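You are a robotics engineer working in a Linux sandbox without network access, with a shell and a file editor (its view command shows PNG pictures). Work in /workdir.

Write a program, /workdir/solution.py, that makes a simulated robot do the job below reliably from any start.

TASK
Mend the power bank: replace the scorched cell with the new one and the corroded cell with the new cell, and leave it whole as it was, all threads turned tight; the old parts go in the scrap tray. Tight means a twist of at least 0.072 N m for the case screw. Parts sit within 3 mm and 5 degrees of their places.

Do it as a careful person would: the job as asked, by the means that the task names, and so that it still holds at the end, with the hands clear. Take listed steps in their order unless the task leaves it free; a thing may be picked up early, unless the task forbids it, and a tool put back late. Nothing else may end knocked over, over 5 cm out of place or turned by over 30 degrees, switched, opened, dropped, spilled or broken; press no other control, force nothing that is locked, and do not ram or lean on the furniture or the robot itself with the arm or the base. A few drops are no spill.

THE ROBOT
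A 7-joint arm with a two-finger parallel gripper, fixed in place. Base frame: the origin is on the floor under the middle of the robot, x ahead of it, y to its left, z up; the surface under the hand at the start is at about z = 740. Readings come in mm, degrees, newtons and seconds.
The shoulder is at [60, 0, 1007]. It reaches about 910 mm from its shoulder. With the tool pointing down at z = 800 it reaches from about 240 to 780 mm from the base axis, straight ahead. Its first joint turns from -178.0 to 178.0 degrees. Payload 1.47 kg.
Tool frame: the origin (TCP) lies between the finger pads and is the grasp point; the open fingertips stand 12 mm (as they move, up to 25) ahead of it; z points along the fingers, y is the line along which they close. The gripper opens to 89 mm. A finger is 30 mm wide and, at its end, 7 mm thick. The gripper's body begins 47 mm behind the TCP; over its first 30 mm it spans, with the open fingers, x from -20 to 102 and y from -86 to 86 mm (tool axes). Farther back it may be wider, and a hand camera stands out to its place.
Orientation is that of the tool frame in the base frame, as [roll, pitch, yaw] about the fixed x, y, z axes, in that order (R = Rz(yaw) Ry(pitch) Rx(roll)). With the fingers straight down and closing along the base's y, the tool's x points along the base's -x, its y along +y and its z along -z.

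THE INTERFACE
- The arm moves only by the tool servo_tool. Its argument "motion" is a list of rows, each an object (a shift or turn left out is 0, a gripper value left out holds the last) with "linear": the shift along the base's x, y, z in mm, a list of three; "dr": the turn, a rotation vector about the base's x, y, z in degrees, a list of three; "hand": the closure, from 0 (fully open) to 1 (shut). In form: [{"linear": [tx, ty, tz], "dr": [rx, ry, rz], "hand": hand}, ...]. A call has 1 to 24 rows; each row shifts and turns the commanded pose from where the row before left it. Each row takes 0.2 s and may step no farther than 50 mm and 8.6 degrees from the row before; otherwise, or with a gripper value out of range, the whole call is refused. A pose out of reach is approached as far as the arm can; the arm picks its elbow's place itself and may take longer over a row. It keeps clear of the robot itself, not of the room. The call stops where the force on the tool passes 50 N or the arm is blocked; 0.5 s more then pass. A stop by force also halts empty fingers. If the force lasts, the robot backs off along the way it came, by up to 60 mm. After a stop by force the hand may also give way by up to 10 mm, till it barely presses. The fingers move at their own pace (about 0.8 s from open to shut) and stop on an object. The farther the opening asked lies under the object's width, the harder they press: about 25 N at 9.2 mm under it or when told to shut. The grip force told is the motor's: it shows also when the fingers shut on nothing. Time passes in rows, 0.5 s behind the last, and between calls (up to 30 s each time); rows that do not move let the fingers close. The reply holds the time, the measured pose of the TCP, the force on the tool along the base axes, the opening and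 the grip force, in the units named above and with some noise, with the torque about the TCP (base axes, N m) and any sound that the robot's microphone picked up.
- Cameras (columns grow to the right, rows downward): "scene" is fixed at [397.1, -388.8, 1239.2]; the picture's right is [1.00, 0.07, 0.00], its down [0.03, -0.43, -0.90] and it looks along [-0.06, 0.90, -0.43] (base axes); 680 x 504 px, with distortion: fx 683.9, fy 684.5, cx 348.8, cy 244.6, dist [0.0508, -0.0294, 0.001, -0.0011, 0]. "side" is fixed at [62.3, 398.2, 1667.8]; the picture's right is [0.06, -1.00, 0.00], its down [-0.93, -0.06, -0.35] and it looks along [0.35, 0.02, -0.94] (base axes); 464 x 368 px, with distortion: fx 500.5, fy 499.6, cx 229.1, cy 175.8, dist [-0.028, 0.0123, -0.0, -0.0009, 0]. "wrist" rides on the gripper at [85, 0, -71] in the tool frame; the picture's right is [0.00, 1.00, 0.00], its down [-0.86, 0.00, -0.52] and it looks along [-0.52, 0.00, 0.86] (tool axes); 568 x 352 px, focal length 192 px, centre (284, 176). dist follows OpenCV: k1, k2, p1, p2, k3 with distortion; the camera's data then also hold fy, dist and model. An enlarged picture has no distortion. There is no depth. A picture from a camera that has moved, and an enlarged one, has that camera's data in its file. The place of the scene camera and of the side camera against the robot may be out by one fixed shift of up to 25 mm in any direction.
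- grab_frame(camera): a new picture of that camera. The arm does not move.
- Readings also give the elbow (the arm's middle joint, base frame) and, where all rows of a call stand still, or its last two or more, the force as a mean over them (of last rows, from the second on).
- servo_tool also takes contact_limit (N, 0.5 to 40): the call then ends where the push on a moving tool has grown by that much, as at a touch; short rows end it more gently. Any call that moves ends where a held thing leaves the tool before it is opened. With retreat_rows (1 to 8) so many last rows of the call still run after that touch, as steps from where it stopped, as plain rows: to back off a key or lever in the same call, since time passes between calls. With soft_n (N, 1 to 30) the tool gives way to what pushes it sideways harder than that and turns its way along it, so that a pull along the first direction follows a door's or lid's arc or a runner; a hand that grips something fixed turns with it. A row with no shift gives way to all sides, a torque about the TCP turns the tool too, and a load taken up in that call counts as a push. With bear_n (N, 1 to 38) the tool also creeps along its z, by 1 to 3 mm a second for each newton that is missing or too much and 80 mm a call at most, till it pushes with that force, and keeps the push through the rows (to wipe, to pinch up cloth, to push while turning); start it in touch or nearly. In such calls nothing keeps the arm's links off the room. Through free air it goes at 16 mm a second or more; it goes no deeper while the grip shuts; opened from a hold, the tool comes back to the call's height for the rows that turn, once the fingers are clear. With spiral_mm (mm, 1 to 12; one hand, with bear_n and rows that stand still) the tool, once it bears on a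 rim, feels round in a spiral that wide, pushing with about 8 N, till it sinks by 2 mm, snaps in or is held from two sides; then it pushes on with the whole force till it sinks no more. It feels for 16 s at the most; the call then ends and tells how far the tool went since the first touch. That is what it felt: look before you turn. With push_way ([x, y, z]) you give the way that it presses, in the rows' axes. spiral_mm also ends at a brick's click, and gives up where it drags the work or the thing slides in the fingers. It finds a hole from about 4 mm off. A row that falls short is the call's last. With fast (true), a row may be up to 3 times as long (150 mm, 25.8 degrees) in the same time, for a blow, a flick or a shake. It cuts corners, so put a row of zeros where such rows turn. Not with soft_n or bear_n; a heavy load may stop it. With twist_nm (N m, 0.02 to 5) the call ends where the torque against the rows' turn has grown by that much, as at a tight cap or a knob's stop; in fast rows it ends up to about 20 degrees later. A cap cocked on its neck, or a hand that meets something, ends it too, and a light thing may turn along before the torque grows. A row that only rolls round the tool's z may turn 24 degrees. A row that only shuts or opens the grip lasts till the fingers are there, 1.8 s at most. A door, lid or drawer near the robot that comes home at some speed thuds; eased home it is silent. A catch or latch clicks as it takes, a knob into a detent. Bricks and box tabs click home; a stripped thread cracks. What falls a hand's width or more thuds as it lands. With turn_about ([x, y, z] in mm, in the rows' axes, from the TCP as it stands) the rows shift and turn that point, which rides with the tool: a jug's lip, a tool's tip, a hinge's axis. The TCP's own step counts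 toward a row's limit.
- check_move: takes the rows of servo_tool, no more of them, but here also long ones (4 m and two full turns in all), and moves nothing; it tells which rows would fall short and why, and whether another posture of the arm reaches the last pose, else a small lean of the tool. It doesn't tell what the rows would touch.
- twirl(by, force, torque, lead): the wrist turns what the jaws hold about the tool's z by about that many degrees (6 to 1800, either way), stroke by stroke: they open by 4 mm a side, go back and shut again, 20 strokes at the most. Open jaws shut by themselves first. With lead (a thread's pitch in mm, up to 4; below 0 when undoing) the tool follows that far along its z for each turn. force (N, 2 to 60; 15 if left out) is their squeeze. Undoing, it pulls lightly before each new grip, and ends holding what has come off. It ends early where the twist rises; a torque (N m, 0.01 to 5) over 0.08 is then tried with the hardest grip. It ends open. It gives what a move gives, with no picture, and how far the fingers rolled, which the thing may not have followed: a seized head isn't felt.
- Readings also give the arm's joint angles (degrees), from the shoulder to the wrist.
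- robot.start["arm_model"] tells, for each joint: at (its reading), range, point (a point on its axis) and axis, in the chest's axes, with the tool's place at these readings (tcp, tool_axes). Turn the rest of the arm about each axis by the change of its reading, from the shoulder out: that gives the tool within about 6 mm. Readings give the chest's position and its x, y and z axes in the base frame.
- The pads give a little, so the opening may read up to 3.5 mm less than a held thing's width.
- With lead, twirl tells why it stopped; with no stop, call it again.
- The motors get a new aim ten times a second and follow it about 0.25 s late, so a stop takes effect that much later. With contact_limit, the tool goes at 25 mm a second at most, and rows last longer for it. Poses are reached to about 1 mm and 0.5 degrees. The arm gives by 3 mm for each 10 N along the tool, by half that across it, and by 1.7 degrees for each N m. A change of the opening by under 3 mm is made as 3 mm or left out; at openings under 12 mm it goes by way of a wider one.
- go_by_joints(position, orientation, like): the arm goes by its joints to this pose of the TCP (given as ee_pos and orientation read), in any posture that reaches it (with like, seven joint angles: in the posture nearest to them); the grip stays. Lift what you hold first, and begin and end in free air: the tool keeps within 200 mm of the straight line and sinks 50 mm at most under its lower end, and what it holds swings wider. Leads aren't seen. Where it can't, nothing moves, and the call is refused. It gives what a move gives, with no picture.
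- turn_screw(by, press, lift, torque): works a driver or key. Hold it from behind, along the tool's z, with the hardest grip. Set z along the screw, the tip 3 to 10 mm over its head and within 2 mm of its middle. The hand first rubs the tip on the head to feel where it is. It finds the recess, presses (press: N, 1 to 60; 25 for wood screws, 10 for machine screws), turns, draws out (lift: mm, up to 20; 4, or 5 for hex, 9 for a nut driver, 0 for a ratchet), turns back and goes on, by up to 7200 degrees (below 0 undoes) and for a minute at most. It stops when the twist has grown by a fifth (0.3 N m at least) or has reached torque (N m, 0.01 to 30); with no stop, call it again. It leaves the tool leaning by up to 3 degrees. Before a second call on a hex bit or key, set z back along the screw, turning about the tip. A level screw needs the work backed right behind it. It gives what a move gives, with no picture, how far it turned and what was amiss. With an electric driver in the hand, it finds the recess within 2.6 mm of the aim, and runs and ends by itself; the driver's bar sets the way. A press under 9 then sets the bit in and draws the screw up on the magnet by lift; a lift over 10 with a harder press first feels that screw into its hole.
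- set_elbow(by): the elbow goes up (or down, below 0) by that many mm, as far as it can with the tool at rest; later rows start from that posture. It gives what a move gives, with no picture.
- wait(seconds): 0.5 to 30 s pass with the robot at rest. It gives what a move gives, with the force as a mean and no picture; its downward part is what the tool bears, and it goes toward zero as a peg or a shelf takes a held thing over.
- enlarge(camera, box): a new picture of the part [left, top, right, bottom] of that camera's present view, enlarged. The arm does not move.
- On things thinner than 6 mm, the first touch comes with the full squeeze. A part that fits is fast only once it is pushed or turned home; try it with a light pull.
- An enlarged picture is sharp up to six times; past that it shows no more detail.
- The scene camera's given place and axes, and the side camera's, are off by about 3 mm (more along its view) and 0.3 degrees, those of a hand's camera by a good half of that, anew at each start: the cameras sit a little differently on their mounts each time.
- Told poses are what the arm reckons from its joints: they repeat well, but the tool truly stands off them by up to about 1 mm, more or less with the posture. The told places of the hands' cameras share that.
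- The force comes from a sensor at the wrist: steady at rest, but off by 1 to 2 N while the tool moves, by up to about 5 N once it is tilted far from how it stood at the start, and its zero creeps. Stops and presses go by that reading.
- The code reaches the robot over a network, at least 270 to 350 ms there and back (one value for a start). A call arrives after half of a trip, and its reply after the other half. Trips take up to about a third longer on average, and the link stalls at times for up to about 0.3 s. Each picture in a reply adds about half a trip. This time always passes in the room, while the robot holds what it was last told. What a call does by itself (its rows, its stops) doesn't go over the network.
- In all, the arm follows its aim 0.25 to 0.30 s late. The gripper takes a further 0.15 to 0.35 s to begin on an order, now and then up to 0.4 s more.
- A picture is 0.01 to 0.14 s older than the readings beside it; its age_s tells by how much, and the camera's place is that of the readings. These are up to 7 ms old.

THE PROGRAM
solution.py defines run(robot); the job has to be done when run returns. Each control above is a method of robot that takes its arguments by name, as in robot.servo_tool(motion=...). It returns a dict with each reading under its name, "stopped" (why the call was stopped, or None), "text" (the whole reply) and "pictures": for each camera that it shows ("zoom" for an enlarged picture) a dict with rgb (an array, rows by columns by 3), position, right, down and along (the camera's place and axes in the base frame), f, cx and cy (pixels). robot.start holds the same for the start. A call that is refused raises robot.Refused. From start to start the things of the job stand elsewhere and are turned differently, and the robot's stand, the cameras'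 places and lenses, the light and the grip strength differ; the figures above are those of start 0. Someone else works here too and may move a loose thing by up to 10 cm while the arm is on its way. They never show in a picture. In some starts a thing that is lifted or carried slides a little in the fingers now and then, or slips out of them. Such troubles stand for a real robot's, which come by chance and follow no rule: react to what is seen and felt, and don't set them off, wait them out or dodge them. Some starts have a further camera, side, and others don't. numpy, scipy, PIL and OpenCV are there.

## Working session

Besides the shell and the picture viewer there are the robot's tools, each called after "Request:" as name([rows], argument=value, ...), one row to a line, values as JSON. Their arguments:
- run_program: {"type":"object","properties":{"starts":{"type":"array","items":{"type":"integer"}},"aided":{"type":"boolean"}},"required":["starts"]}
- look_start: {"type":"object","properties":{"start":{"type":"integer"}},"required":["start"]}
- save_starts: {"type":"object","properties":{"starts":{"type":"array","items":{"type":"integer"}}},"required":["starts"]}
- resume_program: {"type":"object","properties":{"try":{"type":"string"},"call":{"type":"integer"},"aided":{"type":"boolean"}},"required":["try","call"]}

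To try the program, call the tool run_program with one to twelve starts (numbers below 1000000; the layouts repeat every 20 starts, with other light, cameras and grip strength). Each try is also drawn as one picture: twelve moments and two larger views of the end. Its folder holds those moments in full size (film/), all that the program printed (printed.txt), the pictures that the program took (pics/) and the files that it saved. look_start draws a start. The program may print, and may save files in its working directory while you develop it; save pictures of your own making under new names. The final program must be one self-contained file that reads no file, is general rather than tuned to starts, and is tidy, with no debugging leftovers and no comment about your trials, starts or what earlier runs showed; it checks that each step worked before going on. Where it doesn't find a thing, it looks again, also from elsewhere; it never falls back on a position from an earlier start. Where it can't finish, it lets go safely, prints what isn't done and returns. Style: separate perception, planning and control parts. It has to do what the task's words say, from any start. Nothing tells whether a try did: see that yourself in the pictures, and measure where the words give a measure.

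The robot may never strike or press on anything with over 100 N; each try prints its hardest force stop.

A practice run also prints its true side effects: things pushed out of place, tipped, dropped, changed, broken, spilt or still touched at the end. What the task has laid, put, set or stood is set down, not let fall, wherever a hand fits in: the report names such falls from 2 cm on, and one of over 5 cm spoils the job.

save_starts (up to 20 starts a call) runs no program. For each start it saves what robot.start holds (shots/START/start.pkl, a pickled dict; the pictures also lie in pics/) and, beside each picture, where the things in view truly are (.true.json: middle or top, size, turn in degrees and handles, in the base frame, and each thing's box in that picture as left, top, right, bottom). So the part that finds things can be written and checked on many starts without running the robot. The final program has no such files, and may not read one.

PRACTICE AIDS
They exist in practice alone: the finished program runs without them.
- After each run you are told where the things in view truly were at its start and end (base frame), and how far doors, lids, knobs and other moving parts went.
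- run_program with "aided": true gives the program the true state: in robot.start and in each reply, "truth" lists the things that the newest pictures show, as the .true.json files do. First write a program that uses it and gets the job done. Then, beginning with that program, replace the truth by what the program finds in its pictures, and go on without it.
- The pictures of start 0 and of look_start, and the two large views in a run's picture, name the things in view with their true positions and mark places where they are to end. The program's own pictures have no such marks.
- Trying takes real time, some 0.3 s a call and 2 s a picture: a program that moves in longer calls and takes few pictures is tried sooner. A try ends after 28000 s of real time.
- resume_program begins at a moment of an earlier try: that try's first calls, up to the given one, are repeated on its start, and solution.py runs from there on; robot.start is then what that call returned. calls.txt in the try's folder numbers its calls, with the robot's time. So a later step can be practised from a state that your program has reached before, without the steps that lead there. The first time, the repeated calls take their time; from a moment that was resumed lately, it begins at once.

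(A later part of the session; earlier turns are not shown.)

```bash
cd /workdir && cat src/a_geometry.py src/b_vision.py
```

```text
"""Mends the power bank: opens it, changes the two bad cells, closes it and tightens its screws.

The file has five parts: geometry, perception, planning, control and the job itself.
Lengths are in mm, angles in degrees, forces in N and torques in N m.
"""
from contextlib import suppress
from functools import cache
from itertools import product

import cv2
import numpy as np
from scipy.ndimage import gaussian_filter1d, map_coordinates, maximum_filter1d
from scipy.spatial.transform import Rotation


class Trouble(Exception):
    """A step that cannot be finished."""


class Setback(Exception):
    """A step that went wrong and can be tried again."""


class Stuck(Trouble):
    """A part that does not come away by a light pull."""


# ======================================================================================================================
# Geometry
# ======================================================================================================================

UP = np.array([0.0, 0.0, 1.0])


def turn(vector):
    """Rotation matrix of a rotation vector."""
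    return Rotation.from_rotvec(np.array(vector, float), degrees=True).as_matrix()


def turn_of(matrix):
    return Rotation.from_matrix(matrix).as_rotvec(degrees=True)


def length(v):
    return float(np.linalg.norm(v))


def unit(v):
    v = np.asarray(v, float)
    return v / np.maximum(np.linalg.norm(v, axis=-1, keepdims=True), 1e-9)


def wrap(angle, period=360.0):
    return (angle + period / 2) % period - period / 2


def bearing(v):
    return float(np.degrees(np.arctan2(v[1], v[0])))


class Pose:
    """A rigid frame: origin p and axes R (columns). Calling it maps points out of the frame."""

    def __init__(self, p=(0, 0, 0), R=None):
        self.p = np.array(p, float)
        self.R = np.eye(3) if R is None else np.array(R, float)

    @staticmethod
    def level(p, yaw):
        return Pose(p, turn([0, 0, yaw]))

    @staticmethod
    def down(p, yaw):
        """The tool with its fingers straight down and its camera towards yaw."""
        return Pose(p, turn([0, 0, yaw]) @ turn([180, 0, 0]))

    @staticmethod
    def pointing(p, way):
        """The frame with x along this way and y level."""
        return Pose.level(p, bearing(way)).nudged((0, 0, 0), (0, -np.degrees(np.arcsin(unit(way)[2])), 0))

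    @staticmethod
    def rod(p, way):
        """The frame with z along this way and y level."""
        return Pose.pointing(p, way).nudged((0, 0, 0), (0, 90, 0))

    def __call__(self, points):
        return np.asarray(points, float) @ self.R.T + self.p

    def __mul__(self, other):
        return Pose(self(other.p), self.R @ other.R)

    def inv(self):
        return Pose(-self.R.T @ self.p, self.R.T)

    def shifted(self, d):
        """Moved along the outer frame's axes."""
        return Pose(self.p + d, self.R)

    def raised(self, dz):
        return self.shifted(dz * UP)

    def at_height(self, z):
        return self.raised(z - self.p[2])

    def nudged(self, shift, spin=(0, 0, 0)):
        """Moved and turned in its own axes."""
        return self * Pose(shift, turn(spin))

    def along(self, yaw):
        """Turned by half a turn round its own z, if that brings it nearer to this yaw."""
        return self if abs(wrap(self.yaw - yaw)) <= 90 else self.nudged((0, 0, 0), (0, 0, 180))

    def swung(self, spin, about):
        """Turned in the outer frame's axes round a point."""
        R = turn(spin)
        return Pose(about + R @ (self.p - about), R @ self.R)

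    @property
    def yaw(self):
        return bearing(self.R[:, 0])

    @property
    def tilt(self):
        """How far z is from the vertical, up or down."""
        return float(np.degrees(np.arccos(min(1.0, abs(self.R[2, 2])))))

    def near(self, other, distance, angle):
        return length(self.p - other.p) <= distance and length(turn_of(self.R @ other.R.T)) <= angle

    def stands(self, within=5.0):
        return self.R[2, 2] > 0 and self.tilt < within


class Box:
    """A block between two corners in a frame."""

    def __init__(self, pose, low, high):
        self.pose, self.low, self.high = pose, np.array(low, float), np.array(high, float)

    @staticmethod
    def upright(pose, half, top, foot=0.0):
        return Box(pose, (-half[0], -half[1], foot), (half[0], half[1], top))

    def skin(self, step=1e3):
        """Points on its faces, no more than step apart: by default its corners."""
        axes = [np.linspace(a, b, int((b - a) / step) + 2) for a, b in zip(self.low, self.high)]
        points = np.stack(np.meshgrid(*axes), -1).reshape(-1, 3)
        return self.pose(points[((points == self.low) | (points == self.high)).any(1)])

    def distance(self, points):
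        """How far the points are from it, seen from above."""
        local = self.pose.inv()(points)
        return np.linalg.norm(((local - np.clip(local, self.low, self.high)) @ self.pose.R.T)[:, :2], axis=1)

    def hides(self, eye, points):
        into = self.pose.inv()
        start = into(eye)
        way = into(points) - start
        way[np.abs(way) < 1e-9] = 1e-9
        a, b = (self.low - start) / way, (self.high - start) / way
        enter, leave = np.minimum(a, b).max(-1), np.maximum(a, b).min(-1)
        return (enter < leave) & (leave > 0) & (enter < 1 - 0.7 / np.linalg.norm(way, axis=-1))


# The robot.
SHOULDER = np.array([60.0, 0.0, 1007.0])
TABLE = 740.0
WIDEST = 88.9
WRIST_BEHIND, WRIST_ASIDE, STRETCH = 247.0, 76.0, 632.0
CAMERA = Pose((85, 0, -71), np.array([(0, 1, 0), (-0.856, 0, -0.517), (-0.517, 0, 0.856)]).T)

# The power bank, in a frame on the table under its middle: x along it, y away from the robot.
FIXTURE_HALF, FIXTURE_TOP, LUG = (87.5, 33.7), 26.2, (21.0, 12.0, 5.0)
DECK, COVER_TOP = 40.0, 96.0
CASE_HALF = (69.5, 16.0)
POST_HALF, POST_TOP = (7.5, 12.0), 76.0
STANDOFF_TOP, STANDOFF_RADIUS = 92.0, 4.0
SCREWS = (-59.4, 59.4)
SOCKETS = (-42.4, -21.2, 0.0, 21.2, 42.4)
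SOCKET_FLOOR = 10.0

# The loose parts, each in a frame at the middle of its underside.
COVER_HALF, COVER_HEIGHT = (69.45, 15.75), 56.0
PORT, PORT_HALF = 30.0, (6.5, 2.6)
BOARD_HALF, BOARD_THICKNESS, BOARD_HEIGHT, BOARD_HOLE = (66.0, 12.0), 1.6, 15.0, 5.3
COIL_WIDTH = 14.0
CELL_RADIUS, CELL_HEM, CELL_SHOULDER, CELL_LENGTH = 8.0, 1.8, 63.1, 65.0
HEAD_WIDTH, HEAD_HEIGHT, RECESS, PITCH, THREAD = 9.0, 4.0, 2.3, 0.8, 4.85
DRIVER_LENGTH, SHANK_LENGTH, SHANK_RADIUS, HANDLE_WIDTH = 96.0, 43.0, 2.9, 33.0
COLLAR, COLLAR_RADIUS, CAP = 54.0, 13.3, 87.0

# The holder and the tray, each in a frame on the table under its middle.
HOLDER_HALF, HOLDER_TOP, HOLDER_FLOOR = (60.0, 50.0), 30.0, 4.0
CELL_HOLES, DRIVER_HOLE = ((-30, -28), (30, -28)), (0, 28)
TRAY_HALF, TRAY_TOP, TRAY_FLOOR = (65.0, 50.0), 30.0, 2.0


def finger_tip(gap):
    """How far the fingertips stand ahead of the TCP at this opening."""
    return float(np.interp(gap, (0, 9, 24, 40, 55, 70, WIDEST), (24.3, 25.2, 25.2, 24.2, 22.4, 19.0, 12.0)))


def gripper_boxes(tool, gap):
    """Boxes round the fingers, their linkage and the gripper's body."""
    g, tip = gap / 2, finger_tip(gap)
    boxes = [Box(tool, (-30, -53, -85), (30, 53, -46)), Box(tool, (-58, -55, -250), (36, 55, -85))]
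    for s in (-1, 1):
        for thickness, back, front in ((7.5, 24, 0), (14, 48, 16), (21, 60, 44), (37, 72, 56), (53, 120, 66)):
            ys = s * g, s * (g + thickness)
            boxes.append(Box(tool, (-16.5, min(ys), tip - back), (16.5, max(ys), tip - front)))
    return boxes


@cache
def hand_points(gap):
    """Points all over the hand, its camera and the wrist, in the tool's frame."""
    boxes = gripper_boxes(Pose(), gap) + [Box(Pose(), (36, -17, -145), (110, 17, -62))]
    return np.vstack([box.skin(6) for box in boxes] + [Box.upright(Pose(), (70, 70), -190, -310).skin(30)])


# ======================================================================================================================
# Perception: pictures, outlines and the two ways of matching them
# ======================================================================================================================

CUES = {
    'light': (1 / 3, 1 / 3, 1 / 3),
    'dark': (-1 / 3, -1 / 3, -1 / 3),
    'blue': (-1.0, 0.0, 1.0),
    'green': (-0.6, 1.0, -0.4),
    'yellow': (0.6, 0.4, -1.0),
    'red': (1.0, -0.6, -0.4),
    'any': (0.0, 0.0, 0.0),
}


def ramp(value, low, high):
    return np.clip((value - low) / (high - low), 0, 1)


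def evidence(rgb, colour):
    """From 0 to 1: how surely white-balanced pixels have this colour."""
    r, g, b = np.moveaxis(rgb, -1, 0)

    def over(one, other):
        return (one - other) / (one + other + 0.03)

    return {
        'blue': lambda: ramp(over(b, r), 0.15, 0.28),
        'navy': lambda: ramp(over(b, g), 0.1, 0.2) * ramp((r - g) / (np.abs(b - r) + 0.01), -0.27, -0.17),
        'brown': lambda: ramp(over(r, b), 0.1, 0.22),
        'red': lambda: ramp(over(r, g), 0.27, 0.37),
        'dull': lambda: ramp(over(g, 0.85 * b + 0.15 * r), 0.015, 0.04) * ramp(-(r + g + b) / 3, -0.85, -0.65),
        'green': lambda: ramp(over(g, r), 0.03, 0.09) * ramp(over(g, b), 0.02, 0.06),
        'teal': lambda: ramp(over(g, r), 0.07, 0.13) * ramp(over(g, b), -0.09, -0.03),
        'yellow': lambda: ramp(over(g, b), 0.2, 0.32) * ramp(over(g, r), -0.2, -0.14),
        'black': lambda: ramp(-(r + g + b) / 3, -0.6, -0.35),
        'dark': lambda: ramp(-(r + g + b) / 3, -0.9, -0.3) * ramp(-np.abs(over(b, r)), -0.25, -0.15),
    }[colour]()


class Outline:
    """Points on edges, each with its tangent, its outward way and the colour step across it."""

    def __init__(self, points, tangents, outward, cue):
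        self.points = np.asarray(points, float).reshape(-1, 3)
        self.tangents, self.outward, self.cue = (
            np.broadcast_to(np.asarray(a, float), self.points.shape)
            for a in (tangents, outward, CUES[cue] if isinstance(cue, str) else cue))

    def parts(self):
        return self.points, self.tangents, self.outward, self.cue

    def __add__(self, other):
        return Outline(*(np.vstack(pair) for pair in zip(self.parts(), other.parts())))

    def __getitem__(self, keep):
        return Outline(*(a[keep] for a in self.parts()))

    def facing(self, eye, towards=True):
        return self[((self.outward * (eye - self.points)).sum(1) > 0) == towards]


def joined(outlines):
    return Outline(*(np.vstack(parts) for parts in zip(*(outline.parts() for outline in outlines))))


def segment(a, b, outward, cue, step=2.0):
    a, b = np.array(a, float), np.array(b, float)
    n = max(2, int(length(b - a) / step))
    return Outline(a + np.outer((np.arange(n) + 0.5) / n, b - a), unit(b - a), outward, cue)


def rectangle(centre, half, cue, trim=1.0, step=2.0):
    (x, y, z), (a, b) = centre, half
    return joined(segment((x - a + trim, y + s * b, z), (x + a - trim, y + s * b, z), (0, s, 0), cue, step)
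                  + segment((x + s * a, y - b + trim, z), (x + s * a, y + b - trim, z), (s, 0, 0), cue, step)
                  for s in (-1, 1))


def circle(centre, radius, cue, n=24):
    a = np.arange(n) * 2 * np.pi / n
    outward = np.stack([np.cos(a), np.sin(a), 0 * a], 1)
    return Outline(centre + radius * outward, np.cross(UP, outward), outward, cue)


def rings(radius, heights, n=4):
    return np.vstack([circle((0, 0, z), radius, 'any', n).points for z in heights])


def flanks(foot, height, radius, eye, cue, step=2.0):
    """The two sides of an upright cylinder as seen from eye."""
    foot = np.array(foot, float)
    sight = (eye - foot) * [1, 1, 0]
    angle = np.degrees(np.arccos(min(1.0, radius / max(length(sight), 1e-6))))
    ways = [turn([0, 0, s * angle]) @ unit(sight) for s in (-1, 1)]
    return joined(segment(foot + radius * w, foot + radius * w + height * UP, w, cue, step) for w in ways)


def told_camera(picture):
    axes = np.array([picture['right'], picture['down'], picture['along']]).T
    return Pose(picture['position'], Rotation.from_matrix(axes).as_matrix())


class View:
    """A picture, white-balanced so that the bare table is 1, with its camera and the boxes that block its sight."""

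    def __init__(self, picture, camera, white=None, boxes=(), tool=None):
        self.camera, self.boxes, self.tool = camera, list(boxes), tool
        self.f = picture['f']
        self.centre = np.array([picture['cx'], picture['cy']]) - 0.5
        self.k = picture.get('dist', (0, 0))[:2]
        self.raw = np.asarray(picture['rgb'], np.float32)
        if white is None:
            brightness = self.raw.sum(-1)
            white = np.median(self.raw[brightness >= np.percentile(brightness, 65)], axis=0)
        self.rgb = self.raw / np.maximum(white, 1)
        self.size = np.array(self.raw.shape[1::-1])

    def project(self, points, camera=None):
        local = (camera or self.camera).inv()(points)
        flat = local[..., :2] / np.maximum(local[..., 2:], 1e-3)
        r2 = np.minimum((flat ** 2).sum(-1, keepdims=True), 1.0)
        return self.centre + self.f * flat * (1 + self.k[0] * r2 + self.k[1] * r2 ** 2)

    def shows(self, points, boxes=()):
        pixels = self.project(points)
        seen = np.all((pixels > 2) & (pixels < self.size - 3), axis=-1)
        for box in self.boxes + list(boxes):
            seen[seen] = ~box.hides(self.camera.p, points[seen])
        return seen

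    def colours(self, pixels, image=None):
        image = self.rgb if image is None else image
        where = [pixels[..., 1], pixels[..., 0]]
        return np.stack([map_coordinates(image[..., c], where, order=1, mode='nearest') for c in range(3)], -1)

    def from_above(self, centre, radius, step):
        """The level plane through centre as a map: its points, their colours and which of them are in sight."""
        axis = np.arange(-radius, radius + step / 2, step)
        points = np.stack(np.meshgrid(axis, axis, [0.0]), -1)[:, :, 0] + centre
        spread = 0.4 * step * self.f / length(centre - self.camera.p)
        smooth = cv2.GaussianBlur(self.rgb, (0, 0), max(0.5, spread))
        return points, self.colours(self.project(points), smooth), self.shows(points)

    def blobs(self, colour, near, step):
        """The evidence for a colour, with print and gloss filled in and without areas too wide for a loose part."""
        scale = self.f / length(near - self.camera.p)
        small, wide = (np.ones((2 * int(size * scale / 2) + 1,) * 2) for size in (6, 55))
        image = cv2.morphologyEx(evidence(self.rgb, colour).astype(np.float32), cv2.MORPH_CLOSE, small)
        return cv2.GaussianBlur(cv2.morphologyEx(image, cv2.MORPH_TOPHAT, wide), (0, 0), max(0.5, 0.3 * step * scale))

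    def normals(self, pose, outline):
        """Pixels of the outline's points and its outward normals there."""
        pixels = self.project(pose(outline.points))
        along = unit(self.project(pose(outline.points + 0.1 * outline.tangents)) - pixels)
        normal = np.stack([-along[:, 1], along[:, 0]], 1)
        outward = self.project(pose(outline.points + 0.1 * outline.outward)) - pixels
        return pixels, normal * np.where((normal * outward).sum(1) < 0, -1, 1)[:, None]

    def edges(self, pose, outline, reach):
        """The best colour step within reach of each outline point: its pixel, normal, weight and pixels per mm."""
        pixels, normal = self.normals(pose, outline)
        scale = self.f / np.linalg.norm(pose(outline.points) - self.camera.p, axis=1)
        span = np.maximum(reach * scale, 1.5)
        steps = np.arange(-2 * np.ceil(span.max()) - 6, 2 * np.ceil(span.max()) + 7) / 2
        line = pixels[:, None] + steps[None, :, None] * normal[:, None]
        side = np.stack([-normal[:, 1], normal[:, 0]], 1)[:, None]
        profile = sum(self.colours(line + k * side) for k in (-1, 0, 1)) / 3
        slope = -2 * gaussian_filter1d(profile, 1.8, axis=1, order=1, mode='nearest')
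        strength = np.where(outline.cue.any(1)[:, None], (slope * outline.cue[:, None]).sum(-1),
                            np.sqrt((slope ** 2).mean(-1)))
        peak = (strength >= np.roll(strength, 1, 1)) & (strength >= np.roll(strength, -1, 1))
        near = np.clip(1 - 0.6 * (steps / span[:, None]) ** 2, 0, 1) * (np.abs(steps) <= span[:, None])
        merit = np.sqrt(np.maximum(strength, 0)) * near * peak
        best = np.clip(merit.argmax(1), 1, len(steps) - 2)
        before, top, after = (strength[np.arange(len(best)), best + k] for k in (-1, 0, 1))
        offset = steps[best] + 0.25 * np.clip((before - after) / np.minimum(before - 2 * top + after, -1e-9), -1, 1)
        weight = ramp(top, 0.006, 0.026) * (merit.max(1) > 0)
        return pixels + offset[:, None] * normal, normal, weight, scale


def fit(place, sigma, reaches):
    """Fits outlines to the edges in pictures by the parameters x, each of them held to 0 by its sigma.

    place(x) lists (view, camera, pose, outline, boxes that hide it). Returns x and the share of edge points met.
    """
    sigma = np.array(sigma, float)
    x = np.zeros(len(sigma))
    share = 0.0
    for reach in reaches:
        found = {}
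        for k, (view, camera, pose, outline, boxes) in enumerate(place(x)):
            view.camera = camera
            outline = outline[view.shows(pose(outline.points), boxes)]
            if len(outline.points):
                found[k] = (outline.points, *view.edges(pose, outline, reach))
        if sum(len(f[0]) for f in found.values()) < 8:
            return x, 0.0

        def misses(x):
            placed = place(x)
            return np.concatenate([
                ((placed[k][0].project(placed[k][2](points), placed[k][1]) - pixels) * normal).sum(1) / scale
                for k, (points, pixels, normal, _, scale) in found.items()])

        weight = np.concatenate([f[3] for f in found.values()])
        miss = misses(x)
        slope = np.stack([(misses(x + 0.01 * e) - miss) / 0.01 for e in np.eye(len(x))], 1)
        for _ in range(4):
            w = np.sqrt(weight / (1 + (miss / (0.3 * reach)) ** 2)) / 0.4
            x = x - np.linalg.lstsq(np.vstack([slope * w[:, None], np.diag(1 / sigma)]),
                                    np.concatenate([miss * w, x / sigma]), rcond=None)[0]
            miss = misses(x)
        share = float(np.mean((np.abs(miss) < reach) & (weight > 0.2)))
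    return x, share


def fit_pose(views, guess, model, sigma, reaches=(3.0, 1.5, 0.8, 0.6), pivot=None, boxes=()):
    """Refines a thing's pose. model(eye) gives its outline; sigma holds three shifts and three turns of the pivot."""
    outlines = [model(guess.inv()(view.camera.p)) for view in views]
    pivot = pivot or guess
    rest = pivot.inv() * guess

    def pose(x):
        return pivot.nudged(x[:3], x[3:]) * rest

    x, share = fit(lambda x: [(v, v.camera, pose(x), o, boxes) for v, o in zip(views, outlines)], sigma, reaches)
    return pose(x), share


def search(view, centre, radius, colour, pattern, size, step=2.0, yaws=range(0, 180, 3), count=1):
    """The best places, within radius of centre and at its height, for a pattern of one colour: (score, pose) each.

    pattern(x, y) is above 0 where the colour belongs and below 0 where it must not be; size is its radius.
    """
    points, rgb, seen = view.from_above(np.asarray(centre, float), radius + size, step)
    found = (evidence(rgb, colour) * seen).astype(np.float32)
    axis = np.arange(-np.ceil(size / step), np.ceil(size / step) + 1) * step
    x, y = np.meshgrid(axis, axis)
    scores = []
    for yaw in np.radians(yaws):
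        signs = pattern(x * np.cos(yaw) + y * np.sin(yaw), y * np.cos(yaw) - x * np.sin(yaw))
        kernel = (signs > 0) / np.sum(signs > 0) - (signs < 0) / np.sum(signs < 0)
        scores.append(cv2.filter2D(found, -1, kernel.astype(np.float32), borderType=cv2.BORDER_CONSTANT))
    best = np.where(np.linalg.norm(points - centre, axis=-1) <= radius, np.max(scores, 0), -1)
    places = []
    for _ in range(count):
        i, j = np.unravel_index(best.argmax(), best.shape)
        places.append((float(best[i, j]), Pose.level(points[i, j], yaws[int(np.argmax([s[i, j] for s in scores]))])))
        best[np.linalg.norm(points - points[i, j], axis=-1) < size] = -1
    return places


def slab(half, rim, hollow=(0, 0)):
    """The pattern of a rectangle with a bare rim round it, and its radius."""
    def pattern(x, y):
        beyond = np.maximum(np.abs(x) - half[0], np.abs(y) - half[1])
        inside = (beyond <= 0) & ((np.abs(x) >= hollow[0]) | (np.abs(y) >= hollow[1]))
        return 1.0 * inside - ((beyond > 0) & (beyond <= rim))
    return pattern, length(np.add(half, rim))


class Cloud:
    """For each point in the space over the table, from -1 to 1: how well the pictures agree that it has a colour.

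    A picture has no say on what the boxes hide in it, and none for the colour where one of the alike lies behind.
    """

    def __init__(self, views, centre, radius, step, colour, boxes, alike):
        self.low, self.step = np.array([centre[0] - radius, centre[1] - radius, TABLE - 6]), step
        shape = (np.array([2 * radius, 2 * radius, 125]) / step).astype(int)
        self.points = self.low + step * np.indices(shape).reshape(3, -1).T
        found = [map_coordinates(view.blobs(colour, centre, step), view.project(self.points).T[::-1], order=1)
                 for view in views]
        likely = np.sum(found, 0) > 0.8
        points, votes = self.points[likely], np.where(likely, 0.0, -1.0)
        for view, share in zip(views, found):
            vote, eye = (2 * share[likely] - 1) * view.shows(points, boxes), view.camera.p
            for box in alike:
                vote[vote > 0] *= ~box.hides(eye, 3 * points[vote > 0] - 2 * eye)
            votes[likely] += vote / len(views)
        self.votes = votes.reshape(shape)

    def at(self, points):
        return map_coordinates(self.votes, np.moveaxis((points - self.low) / self.step, -1, 0), order=1, cval=-1)

    def match(self, marks, blanks, corners):
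        """Poses over the table that put the marks on the colour and the blanks off it: (score, pose), best first."""
        def merit(p, R):
            on, off, ends = (p[:, None] + (a - middle) @ R.transpose(0, 2, 1) for a in (marks, blanks, corners))
            sunk = np.maximum(TABLE - 3 - ends[..., 2].min(1), 0)
            return self.at(on).mean(1) - np.maximum(self.at(off), 0).mean(1) - 0.02 * sunk

        def jitter(size):
            return random.normal(0, size, (len(p), 3)) * random.random((len(p), 1))

        random, middle, n = np.random.default_rng(0), marks.mean(0), 4000
        weight = np.maximum(self.votes.ravel(), 1e-4) ** 2
        p = self.points[random.choice(len(weight), n, p=weight / weight.sum())]
        R = turn(random.uniform(-180, 180, (n, 1)) * UP) @ turn(jitter(70))
        p = p - np.einsum('nij,nj->ni', R, random.choice(marks, n) - middle)
        score = merit(p, R)
        for size in 0.97 ** np.arange(90):
            keep = np.argsort(-score)[:max(250, int(0.9 * len(score)))]
            p, R, score = p[keep], R[keep], score[keep]
            shifted, swung = p + jitter(8 * size), turn(jitter(20 * size)) @ R
            new = merit(shifted, swung)
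            better = new > score
            p[better], R[better], score[better] = shifted[better], swung[better], new[better]
        found = []
        for k in np.argsort(-score):
            if all(length(p[k] - pose(middle)) > 30 for _, pose in found):
                found.append((float(score[k]), Pose(p[k] - R[k] @ middle, R[k])))
        return found
```

```bash
cd /workdir && cat src/c_finders.py
```

```text
# ======================================================================================================================
# Perception: the bench
# ======================================================================================================================

LEVEL = 0.02  # sigma of what a thing's support does not let change


def fixture_candidates(views):
    """Places that look like the blue fixture in far pictures, the likeliest first."""
    places = [place for view in views for place in search(
        view, (*SHOULDER[:2], TABLE + 18), 800, 'blue', *slab(FIXTURE_HALF, 40), 6.0, range(0, 180, 15), 2)]
    backed = [(sum(s for s, other in places if length(other.p - pose.p) < 70) + score, pose) for score, pose in places]
    chosen = []
    for score, pose in sorted(backed, key=lambda place: -place[0]):
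        if score > 0.2 and all(length(other.p - pose.p) > 100 for other in chosen):
            chosen.append(pose)
    return chosen


def fixture_outline(eye):
    return rectangle((0, 0, FIXTURE_TOP), FIXTURE_HALF, 'blue', 2, 3).facing(eye, False)


def closed_bank(frame):
    return [Box.upright(frame, np.add(COVER_HALF, 1.5), COVER_TOP + 1, FIXTURE_TOP - 5)]


def find_fixture(view, near):
    """The bank's frame from a picture taken above it, with y away from the robot, or None."""
    (score, pose), = search(view, (*near[:2], TABLE + FIXTURE_TOP), 200, 'blue', *slab(FIXTURE_HALF, 12, (78, 22)))
    if score < 0.4:
        return None
    frame = pose.at_height(TABLE).along(bearing(pose.p - SHOULDER) - 90)
    frame, share = fit_pose([view], frame, fixture_outline, (9, 9, LEVEL, LEVEL, LEVEL, 5), (8, 5, 4),
                            boxes=closed_bank(frame))
    return Pose.level(frame.p, frame.yaw) if share > 0.5 else None


def table_white(view, frame):
    """The colour of the bare table round the fixture."""
    points = frame(rectangle((0, 0, 0), np.add(FIXTURE_HALF, 45), 'any', step=4).points)
    return np.median(view.colours(view.project(points[view.shows(points)]), view.raw), axis=0)


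def bare_table(view, frame, radius=380, step=5.0):
    """Points on the table round the frame, and for each the distance to the nearest place that is not bare."""
    points, rgb, seen = view.from_above(frame.p, radius, step)
    light = rgb.mean(-1)
    bare = seen & (light > 0.62) & (np.ptp(rgb, axis=-1) < 0.13 * light)
    return points, step * cv2.distanceTransform(np.pad(bare, 1).astype('uint8'), cv2.DIST_L2, 5)[1:-1, 1:-1]


def calibrate(views, cameras, frame, height_sigma):
    """Fits the hand camera's mount, the fixture and the case together, to pictures from several sides.

    Returns the mount's error, the fixture's frame, the case's frame and the share of edges met.
    """
    outlines = [fixture_outline(frame.inv()(camera.p)) for camera in cameras]
    top = Cover.outline(None)

    def frames(x):
        fixture = frame.nudged(x[6:9], (0, 0, x[9]))
        return fixture, fixture.nudged((x[10], x[11], 0), (0, 0, x[12]))

    def place(x):
        fixture, case = frames(x)
        placed = []
        for view, camera, outline in zip(views, cameras, outlines):
            camera = camera.nudged(x[:3], x[3:6])
            placed += [(view, camera, fixture, outline, closed_bank(case)), (view, camera, case.raised(DECK), top, ())]
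        return placed

    x, share = fit(place, (2, 2, 2, 0.6, 0.3, 0.3, 4, 4, height_sigma, 1, 1, 1, 0.5), (6, 4, 2, 1, 0.6))
    return (x[:6], *frames(x), share)


def standoff_outline(eye):
    return joined(circle((x, 0, STANDOFF_TOP), STANDOFF_RADIUS, 'yellow').facing(eye, False)
                  + circle((x, 0, STANDOFF_TOP), 2.3, 'dark', 16)
                  + flanks((x, 0, POST_TOP + 3), 12, STANDOFF_RADIUS, eye, 'yellow', 1.5) for x in SCREWS)


def find_case(view, near):
    """The open case's frame by its two brass standoffs, or None."""
    case, share = fit_pose([view], near, standoff_outline, (1, 1, LEVEL, LEVEL, LEVEL, 0.5), (2.5, 1.5, 1, 0.6))
    return Pose.level(case.p, case.yaw) if share > 0.4 else None


def spot_holder(view, frame):
    """Roughly where the block with the new cells is, by the yellow cap of the screwdriver in it, or None."""
    (score, pose), = search(view, frame((0, 0, DRIVER_LENGTH - 7)), 380, 'yellow', *slab((14, 14), 16), 4.0, [0])
    return Pose(pose.p, frame.R).at_height(frame.p[2]) if score > 0.4 else None


def find_holder(view, near):
    """The block's frame from a picture taken above it, turned as nearly as can be like near, or None."""
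    def outline(eye):
        return rectangle((0, 0, HOLDER_TOP), HOLDER_HALF, 'dark', 2, 3).facing(eye, False)

    (_, pose), = search(view, near((0, 0, HOLDER_TOP)), 55, 'dark', *slab(HOLDER_HALF, 6, (54, 44)))
    pose, share = fit_pose([view], pose.at_height(near.p[2]), outline, (5, 5, LEVEL, LEVEL, LEVEL, 3), (6, 4, 2, 1))
    return Pose.level(pose.p, pose.yaw).along(near.yaw) if share > 0.7 else None


def find_tray(view, near, radius):
    """The red tray's frame, at near or within radius of it and turned as nearly as can be like it, or None."""
    def outline(eye):
        return rectangle((0, 0, TRAY_TOP), TRAY_HALF, 'red', 12, 3).facing(eye, False)

    (score, spot), = search(view, near((0, 0, 0.8 * TRAY_TOP)), radius, 'red', *slab(TRAY_HALF, 15), 3.0)
    fits = [fit_pose([view], guess, outline, (8, 8, LEVEL, LEVEL, LEVEL, 6), (10, 7, 4, 2))
            for guess in (near, spot.at_height(near.p[2]))]
    pose, share = max(fits, key=lambda fit: fit[1])
    return Pose.level(pose.p, pose.yaw).along(near.yaw) if score > 0.2 and share > 0.7 else None


def find_cap(view, near, yaw):
    """The middle of the screwdriver's cap from above, turned so that y crosses its flats, near to this yaw."""
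    points, rgb, seen = view.from_above(near, 32, 0.25)
    count, labels, stats, _ = cv2.connectedComponentsWithStats(((evidence(rgb, 'yellow') > 0.5) & seen).astype('uint8'))
    if count < 2 or not 700 < stats[1:, cv2.CC_STAT_AREA].max() * 0.25 ** 2 < 1400:
        return None
    cap = points[labels == 1 + stats[1:, cv2.CC_STAT_AREA].argmax()]
    across = min(yaw + np.arange(-45, 45), key=lambda a: np.ptp(cap @ turn([0, 0, a])[:, 1]))
    local = cap @ turn([0, 0, across])
    return Pose.level(turn([0, 0, across]) @ (local.min(0) + local.max(0)) / 2, across)


def find_tip(view, reach):
    """The held screwdriver's tip in the tool's frame, seen against something light; reach is its z there."""
    axis = np.arange(-16, 16, 0.1)
    points = np.stack(np.meshgrid(axis, axis, [reach]), -1)[:, :, 0]
    light = view.colours(view.project(view.tool(points))).mean(-1)
    dark = (light < 0.55 * np.percentile(light, 80)) & view.shows(view.tool(points.reshape(-1, 3))).reshape(light.shape)
    count, labels, stats, _ = cv2.connectedComponentsWithStats(dark.astype('uint8'))
    blades = [k for k in range(1, count) if stats[k, cv2.CC_STAT_AREA] > 800 and 45 < stats[k, cv2.CC_STAT_HEIGHT] < 95]
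    if not blades:
        return None
    blade = min((points[labels == k] for k in blades), key=lambda blade: abs(blade[:, 1].mean()))
    end = blade[:, 0].max()
    return np.array([end - 0.8, blade[blade[:, 0] > end - 5, 1].mean(), reach])


# ======================================================================================================================
# Perception: the loose parts
# ======================================================================================================================

CELL_COLOURS = {'good': 'navy', 'scorched': 'brown', 'corroded': 'teal'}


class Part:
    """A loose part: its shape, its looks and where it is thought to be.

    Its colour shows at its marks and not at its blanks. rested is where it was last picked up.
    """

    half = height = colour = marks = blanks = None
    reaches = (4.0, 2.5, 1.5, 1.0, 0.7)

    def __init__(self, name, pose):
        self.name, self.pose, self.rested, self.lost = name, pose, pose, False

    def boxes(self, pose):
        return [Box.upright(pose, self.half, self.height)]

    def skin(self, pose, step=1e3):
        return np.vstack([box.skin(step) for box in self.boxes(pose)])

    @property
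    def middle(self):
        return self.pose((0, 0, self.height / 2))

    def patches(self, eye):
        return self.marks

    def shown(self, view, pose, boxes, colour):
        """From 0 to 1: how much of a colour a picture shows on it at this pose."""
        points = pose(self.patches(pose.inv()(view.camera.p)))
        points = points[view.shows(points, boxes)]
        return float(evidence(view.colours(view.project(points)), colour).mean()) if len(points) else 0.0

    def looks_right(self, view, pose, boxes):
        return self.shown(view, pose, boxes, self.colour) > 0.25

    def attitudes(self, pose):
        """Poses that its colour alone does not tell from this one."""
        middle = self.marks.mean(0)
        return [Pose.pointing(pose(middle), pose.R[:, 0]).nudged((0, 0, 0), (roll, 0, 0)).nudged(-middle)
                for roll in (0, 12, -12, 25, -25, 40, -40, 60, -60, 90, -90)]


class Cover(Part):
    half, height, colour = COVER_HALF, COVER_HEIGHT, 'black'
    marks = np.array([(s * PORT + x, 0, COVER_HEIGHT) for s in (-1, 1) for x in (-3, 0, 3)])
    blanks = np.array([(x, y, COVER_HEIGHT) for x in range(-45, 46, 15) for y in (-9, 0, 9) if y or abs(x) != PORT])

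    def boxes(self, pose):
        heads = [Box.upright(pose.nudged((x, 0, 0)), (HEAD_WIDTH / 2,) * 2, COVER_HEIGHT + HEAD_HEIGHT + THREAD)
                 for x in SCREWS]
        return super().boxes(pose) + heads

    @staticmethod
    def outline(eye):
        ports = joined(rectangle((s * PORT, 0, COVER_HEIGHT), PORT_HALF, 'dark', 0.8, 1) for s in (-1, 1))
        return ports + rectangle((0, 0, COVER_HEIGHT), COVER_HALF, 'any', 5, 3)


class Board(Part):
    half, height, colour = BOARD_HALF, BOARD_HEIGHT, 'green'
    marks = np.array(list(product(range(-63, 64, 6), (-9.5, 9.5), [BOARD_THICKNESS])))
    blanks = rectangle((0, 0, BOARD_THICKNESS), np.add(BOARD_HALF, 7), 'any', step=12).points

    @staticmethod
    def outline(eye):
        edge = rectangle((0, 0, BOARD_THICKNESS), BOARD_HALF, 'green', 1.5, 3)
        near = ((edge.outward * (eye - edge.points)).sum(1) > 0)[:, None]
        holes = joined(circle((x, 0, BOARD_THICKNESS), BOARD_HOLE, np.negative(CUES['green']), 16) for x in SCREWS)
        return Outline(edge.points - near * BOARD_THICKNESS * UP, *edge.parts()[1:]) + holes.facing(eye)


class Rod(Part):
    """A part that is round about its z."""

    def attitudes(self, pose):
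        middle = self.marks.mean(0)
        return [Pose.rod(pose(middle), way * pose.R[:, 2]).nudged(shift * UP - middle)
                for way, shift in ((1, 0), (-1, 0), (1, 6), (1, -6))]


class Cell(Rod):
    """A cell, with z towards its plus end. The old ones are dull, and take on the colour of what is round them."""

    half, height = (CELL_RADIUS, CELL_RADIUS), CELL_LENGTH
    marks = rings(4.5, np.linspace(6, CELL_LENGTH - 6, 10))
    blanks = np.vstack([rings(14, (12, 32, 52), 6), rings(3, (-6, CELL_LENGTH + 6))])

    def __init__(self, name, pose):
        super().__init__(name, pose)
        self.colour = 'navy'

    def looks_right(self, view, pose, boxes):
        return self.colour == 'dull' or super().looks_right(view, pose, boxes)

    @staticmethod
    def outline(eye):
        outline = flanks((0, 0, 2), CELL_SHOULDER - 4, CELL_RADIUS, eye, 'any', 1.5)
        for z, way in ((CELL_SHOULDER, 1), (CELL_HEM, -1)):
            rim = circle((0, 0, z), CELL_RADIUS, 'any', 40)
            outline += rim if way * (eye[2] - z) > 0 else rim.facing(eye)
        return outline

    def patches(self, eye, heights=range(4, 62, 2), step=15):
        ways = [turn([0, 0, angle]) @ unit(eye * [1, 1, 0]) for angle in range(-60, 61, step)]
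        return np.array([CELL_RADIUS * way + z * UP for z in heights for way in ways])

    def polarity(self, view, pose, boxes):
        """Above 0 if the print lies as it should: the plus sign and the text's start, not their mirror images."""
        heights = np.concatenate([np.arange(56.5, 60.5, 0.5), np.arange(10.5, 14.5, 0.5)])
        contrast, seen = [], True
        for zs in (heights, CELL_HEM + CELL_SHOULDER - heights):
            points = pose(self.patches(pose.inv()(view.camera.p), zs, 3))
            red = view.colours(view.project(points))[:, 0].reshape(len(zs), -1)
            contrast.append(np.maximum(red - gaussian_filter1d(red, 8, axis=1), 0))
            seen = seen & view.shows(points, boxes).reshape(red.shape)
        return float(np.mean((contrast[0] - contrast[1]) * seen))


class Driver(Rod):
    """The screwdriver, in a frame at its tip with z up its shank and y across two flats of its handle."""

    half, height, colour = (SHANK_RADIUS, SHANK_RADIUS), DRIVER_LENGTH, 'yellow'
    reaches = (8.0, 6.0, 4.0, 2.5, 1.6)
    marks = rings(7, (COLLAR - 8, COLLAR - 4, CAP + 2, CAP + 5))
    blanks = np.vstack([rings(25, (COLLAR - 6, CAP + 3), 6), rings(4, (SHANK_LENGTH - 12, 70, DRIVER_LENGTH + 10))])

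    def boxes(self, pose):
        return [Box.upright(pose, self.half, SHANK_LENGTH),
                Box.upright(pose, (HANDLE_WIDTH / 2,) * 2, DRIVER_LENGTH, SHANK_LENGTH)]

    @staticmethod
    def outline(eye):
        outline = (flanks((0, 0, 4), 24, SHANK_RADIUS, eye, 'any', 1.5)
                   + flanks((0, 0, CAP - 18), 18, HANDLE_WIDTH / 2 + 0.4, eye, 'any', 1.5))
        for z, radius, way in ((COLLAR, COLLAR_RADIUS, UP), (CAP, HANDLE_WIDTH / 2 + 0.4, -UP)):
            seam = circle((0, 0, z), radius, 'any', 48).facing(eye)
            outline += Outline(seam.points, seam.tangents, way, 'yellow')
        return outline

    def looks_right(self, view, pose, boxes):
        return True


class Bench:
    """What is known of the things on the table."""

    def __init__(self, fixture):
        self.fixture = self.case = fixture
        self.holder = self.tray = self.table = None
        self.parts = []

    def add(self, part):
        self.parts.append(part)
        return part

    def socket(self, x):
        return self.case.nudged((x, 0, SOCKET_FLOOR))

    def boxes(self, without=None):
        boxes = [Box.upright(self.fixture, FIXTURE_HALF, FIXTURE_TOP), Box.upright(self.case, CASE_HALF, DECK),
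                 Box.upright(self.holder, HOLDER_HALF, HOLDER_TOP), Box.upright(self.tray, TRAY_HALF, TRAY_FLOOR)]
        for frame, (a, _) in ((self.fixture, FIXTURE_HALF), (self.holder, HOLDER_HALF)):
            boxes.append(Box.upright(frame, (a + LUG[0], LUG[1]), LUG[2]))
        for s, x in zip((-1, 1), SCREWS):
            post, (a, b) = self.case.nudged((x, 0, 0)), TRAY_HALF
            boxes += [Box.upright(post, POST_HALF, POST_TOP), Box.upright(post, (STANDOFF_RADIUS,) * 2, STANDOFF_TOP),
                      Box.upright(self.tray.nudged((s * (a - 2), 0, 0)), (2, b), TRAY_TOP),
                      Box.upright(self.tray.nudged((0, s * (b - 2), 0)), (a, 2), TRAY_TOP)]
        return boxes + [box for part in self.parts if part is not without for box in part.boxes(part.pose)]

    def backdrop(self):
        """Steps that cover the leaflet, which leans back behind the fixture and beside the tray."""
        tray = self.fixture.inv()(self.tray.p)
        left = tray[0] + 150 if tray[1] > 40 else -450
        return [Box(self.fixture, (left, 110 + 22 * k, 0), (450, 400, 53 * (k + 1))) for k in range(5)]

    def in_tray(self, part):
        x, y, z = self.tray.inv()(part.middle)
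        return abs(x) < TRAY_HALF[0] - 5 and abs(y) < TRAY_HALF[1] - 5 and z < TRAY_FLOOR + part.height / 2 + 3


def cell_kinds(view, bench):
    """What stands in each socket, seen from the side: 'good', 'scorched', 'corroded' or None."""
    deck, kinds = [Box.upright(bench.case, CASE_HALF, DECK + 4)], []
    for x in SOCKETS:
        shares = {kind: Cell(kind, None).shown(view, bench.socket(x), deck, CELL_COLOURS[kind]) for kind in CELL_COLOURS}
        kind = max(shares, key=shares.get)
        kinds.append(kind if shares[kind] > 0.25 else None)
    return kinds


def find_resting(views, part, near, boxes):
    """The pose of a part that rests about at near, or None."""
    spin = LEVEL if isinstance(part, Cell) and near.tilt < 45 else 3
    pose, share = fit_pose(views, near, part.outline, (4, 4, LEVEL, LEVEL, LEVEL, spin), part.reaches,
                           Pose(near((0, 0, part.height / 2))), boxes)
    fits = share > (0.82 if len(views) == 1 else 0.74)
    return pose if fits and any(part.looks_right(view, pose, boxes) for view in views) else None


def spot_part(views, part, near, bench, radius, step):
    """Where a part seems to be by its colour, in pictures from several sides: (score, pose), the likeliest first."""
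    alike = [box for other in bench.parts if other is not part and part.colour in (other.colour, 'dull')
             for box in other.boxes(other.pose)]
    cloud = Cloud(views, near, radius, step, part.colour, bench.boxes(part) + bench.backdrop(), alike)
    return cloud.match(part.marks, part.blanks, part.skin(Pose()))


def find_fallen(views, part, near, bench):
    """The pose of a part that lies in any way near a point, from close pictures of several sides, or None."""
    boxes, middle = bench.boxes(part), part.marks.mean(0)
    score, rough = spot_part(views, part, near, bench, 90, 2.0)[0]
    sigma = (3, 3, 3, 5, 5, LEVEL if isinstance(part, Rod) else 5)
    fits = [fit_pose(views, guess, part.outline, sigma, part.reaches, guess.nudged(middle), boxes)
            for guess in part.attitudes(rough)]
    pose, share = max(fits, key=lambda fit: fit[1])
    if score < 0.4 or share < 0.65:
        return None
    if not isinstance(part, Rod):
        pose = pose.along(part.pose.yaw)
    if isinstance(part, Cell) and sum(part.polarity(view, pose, boxes) for view in views) < 0:
        pose = pose.nudged((0, 0, CELL_HEM + CELL_SHOULDER), (180, 0, 0))
    if pose.stands() and abs(pose.p[2] - bench.fixture.p[2]) < 3:
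        flat = Pose.level(pose.p, bench.fixture.yaw if isinstance(part, Rod) else pose.yaw)
        return find_resting(views, part, flat.at_height(bench.fixture.p[2]), boxes) or pose
    return pose


def find_held(view, part, held, boxes):
    """A held part's pose in the tool's frame, or None. From held it may have slid down and swung between the pads."""
    pads, fits = view.tool.nudged((0, 0, 12)), []
    for drop, swing in product((0, 5, 10, 15, 20), (0, 7, -7, 15, -15)):
        guess = (view.tool * held).swung(swing * pads.R[:, 1], pads.p).raised(-drop)
        pose, share = fit_pose([view], guess, part.outline, (1.5, 0.2, 3, 0.2, 2, 0.2), part.reaches, pads, boxes)
        if share > 0.75 and part.looks_right(view, pose, boxes):
            fits.append((share - 0.001 * drop - 0.002 * abs(swing), view.tool.inv() * pose))
    return max(fits, key=lambda fit: fit[0])[1] if fits else None
```

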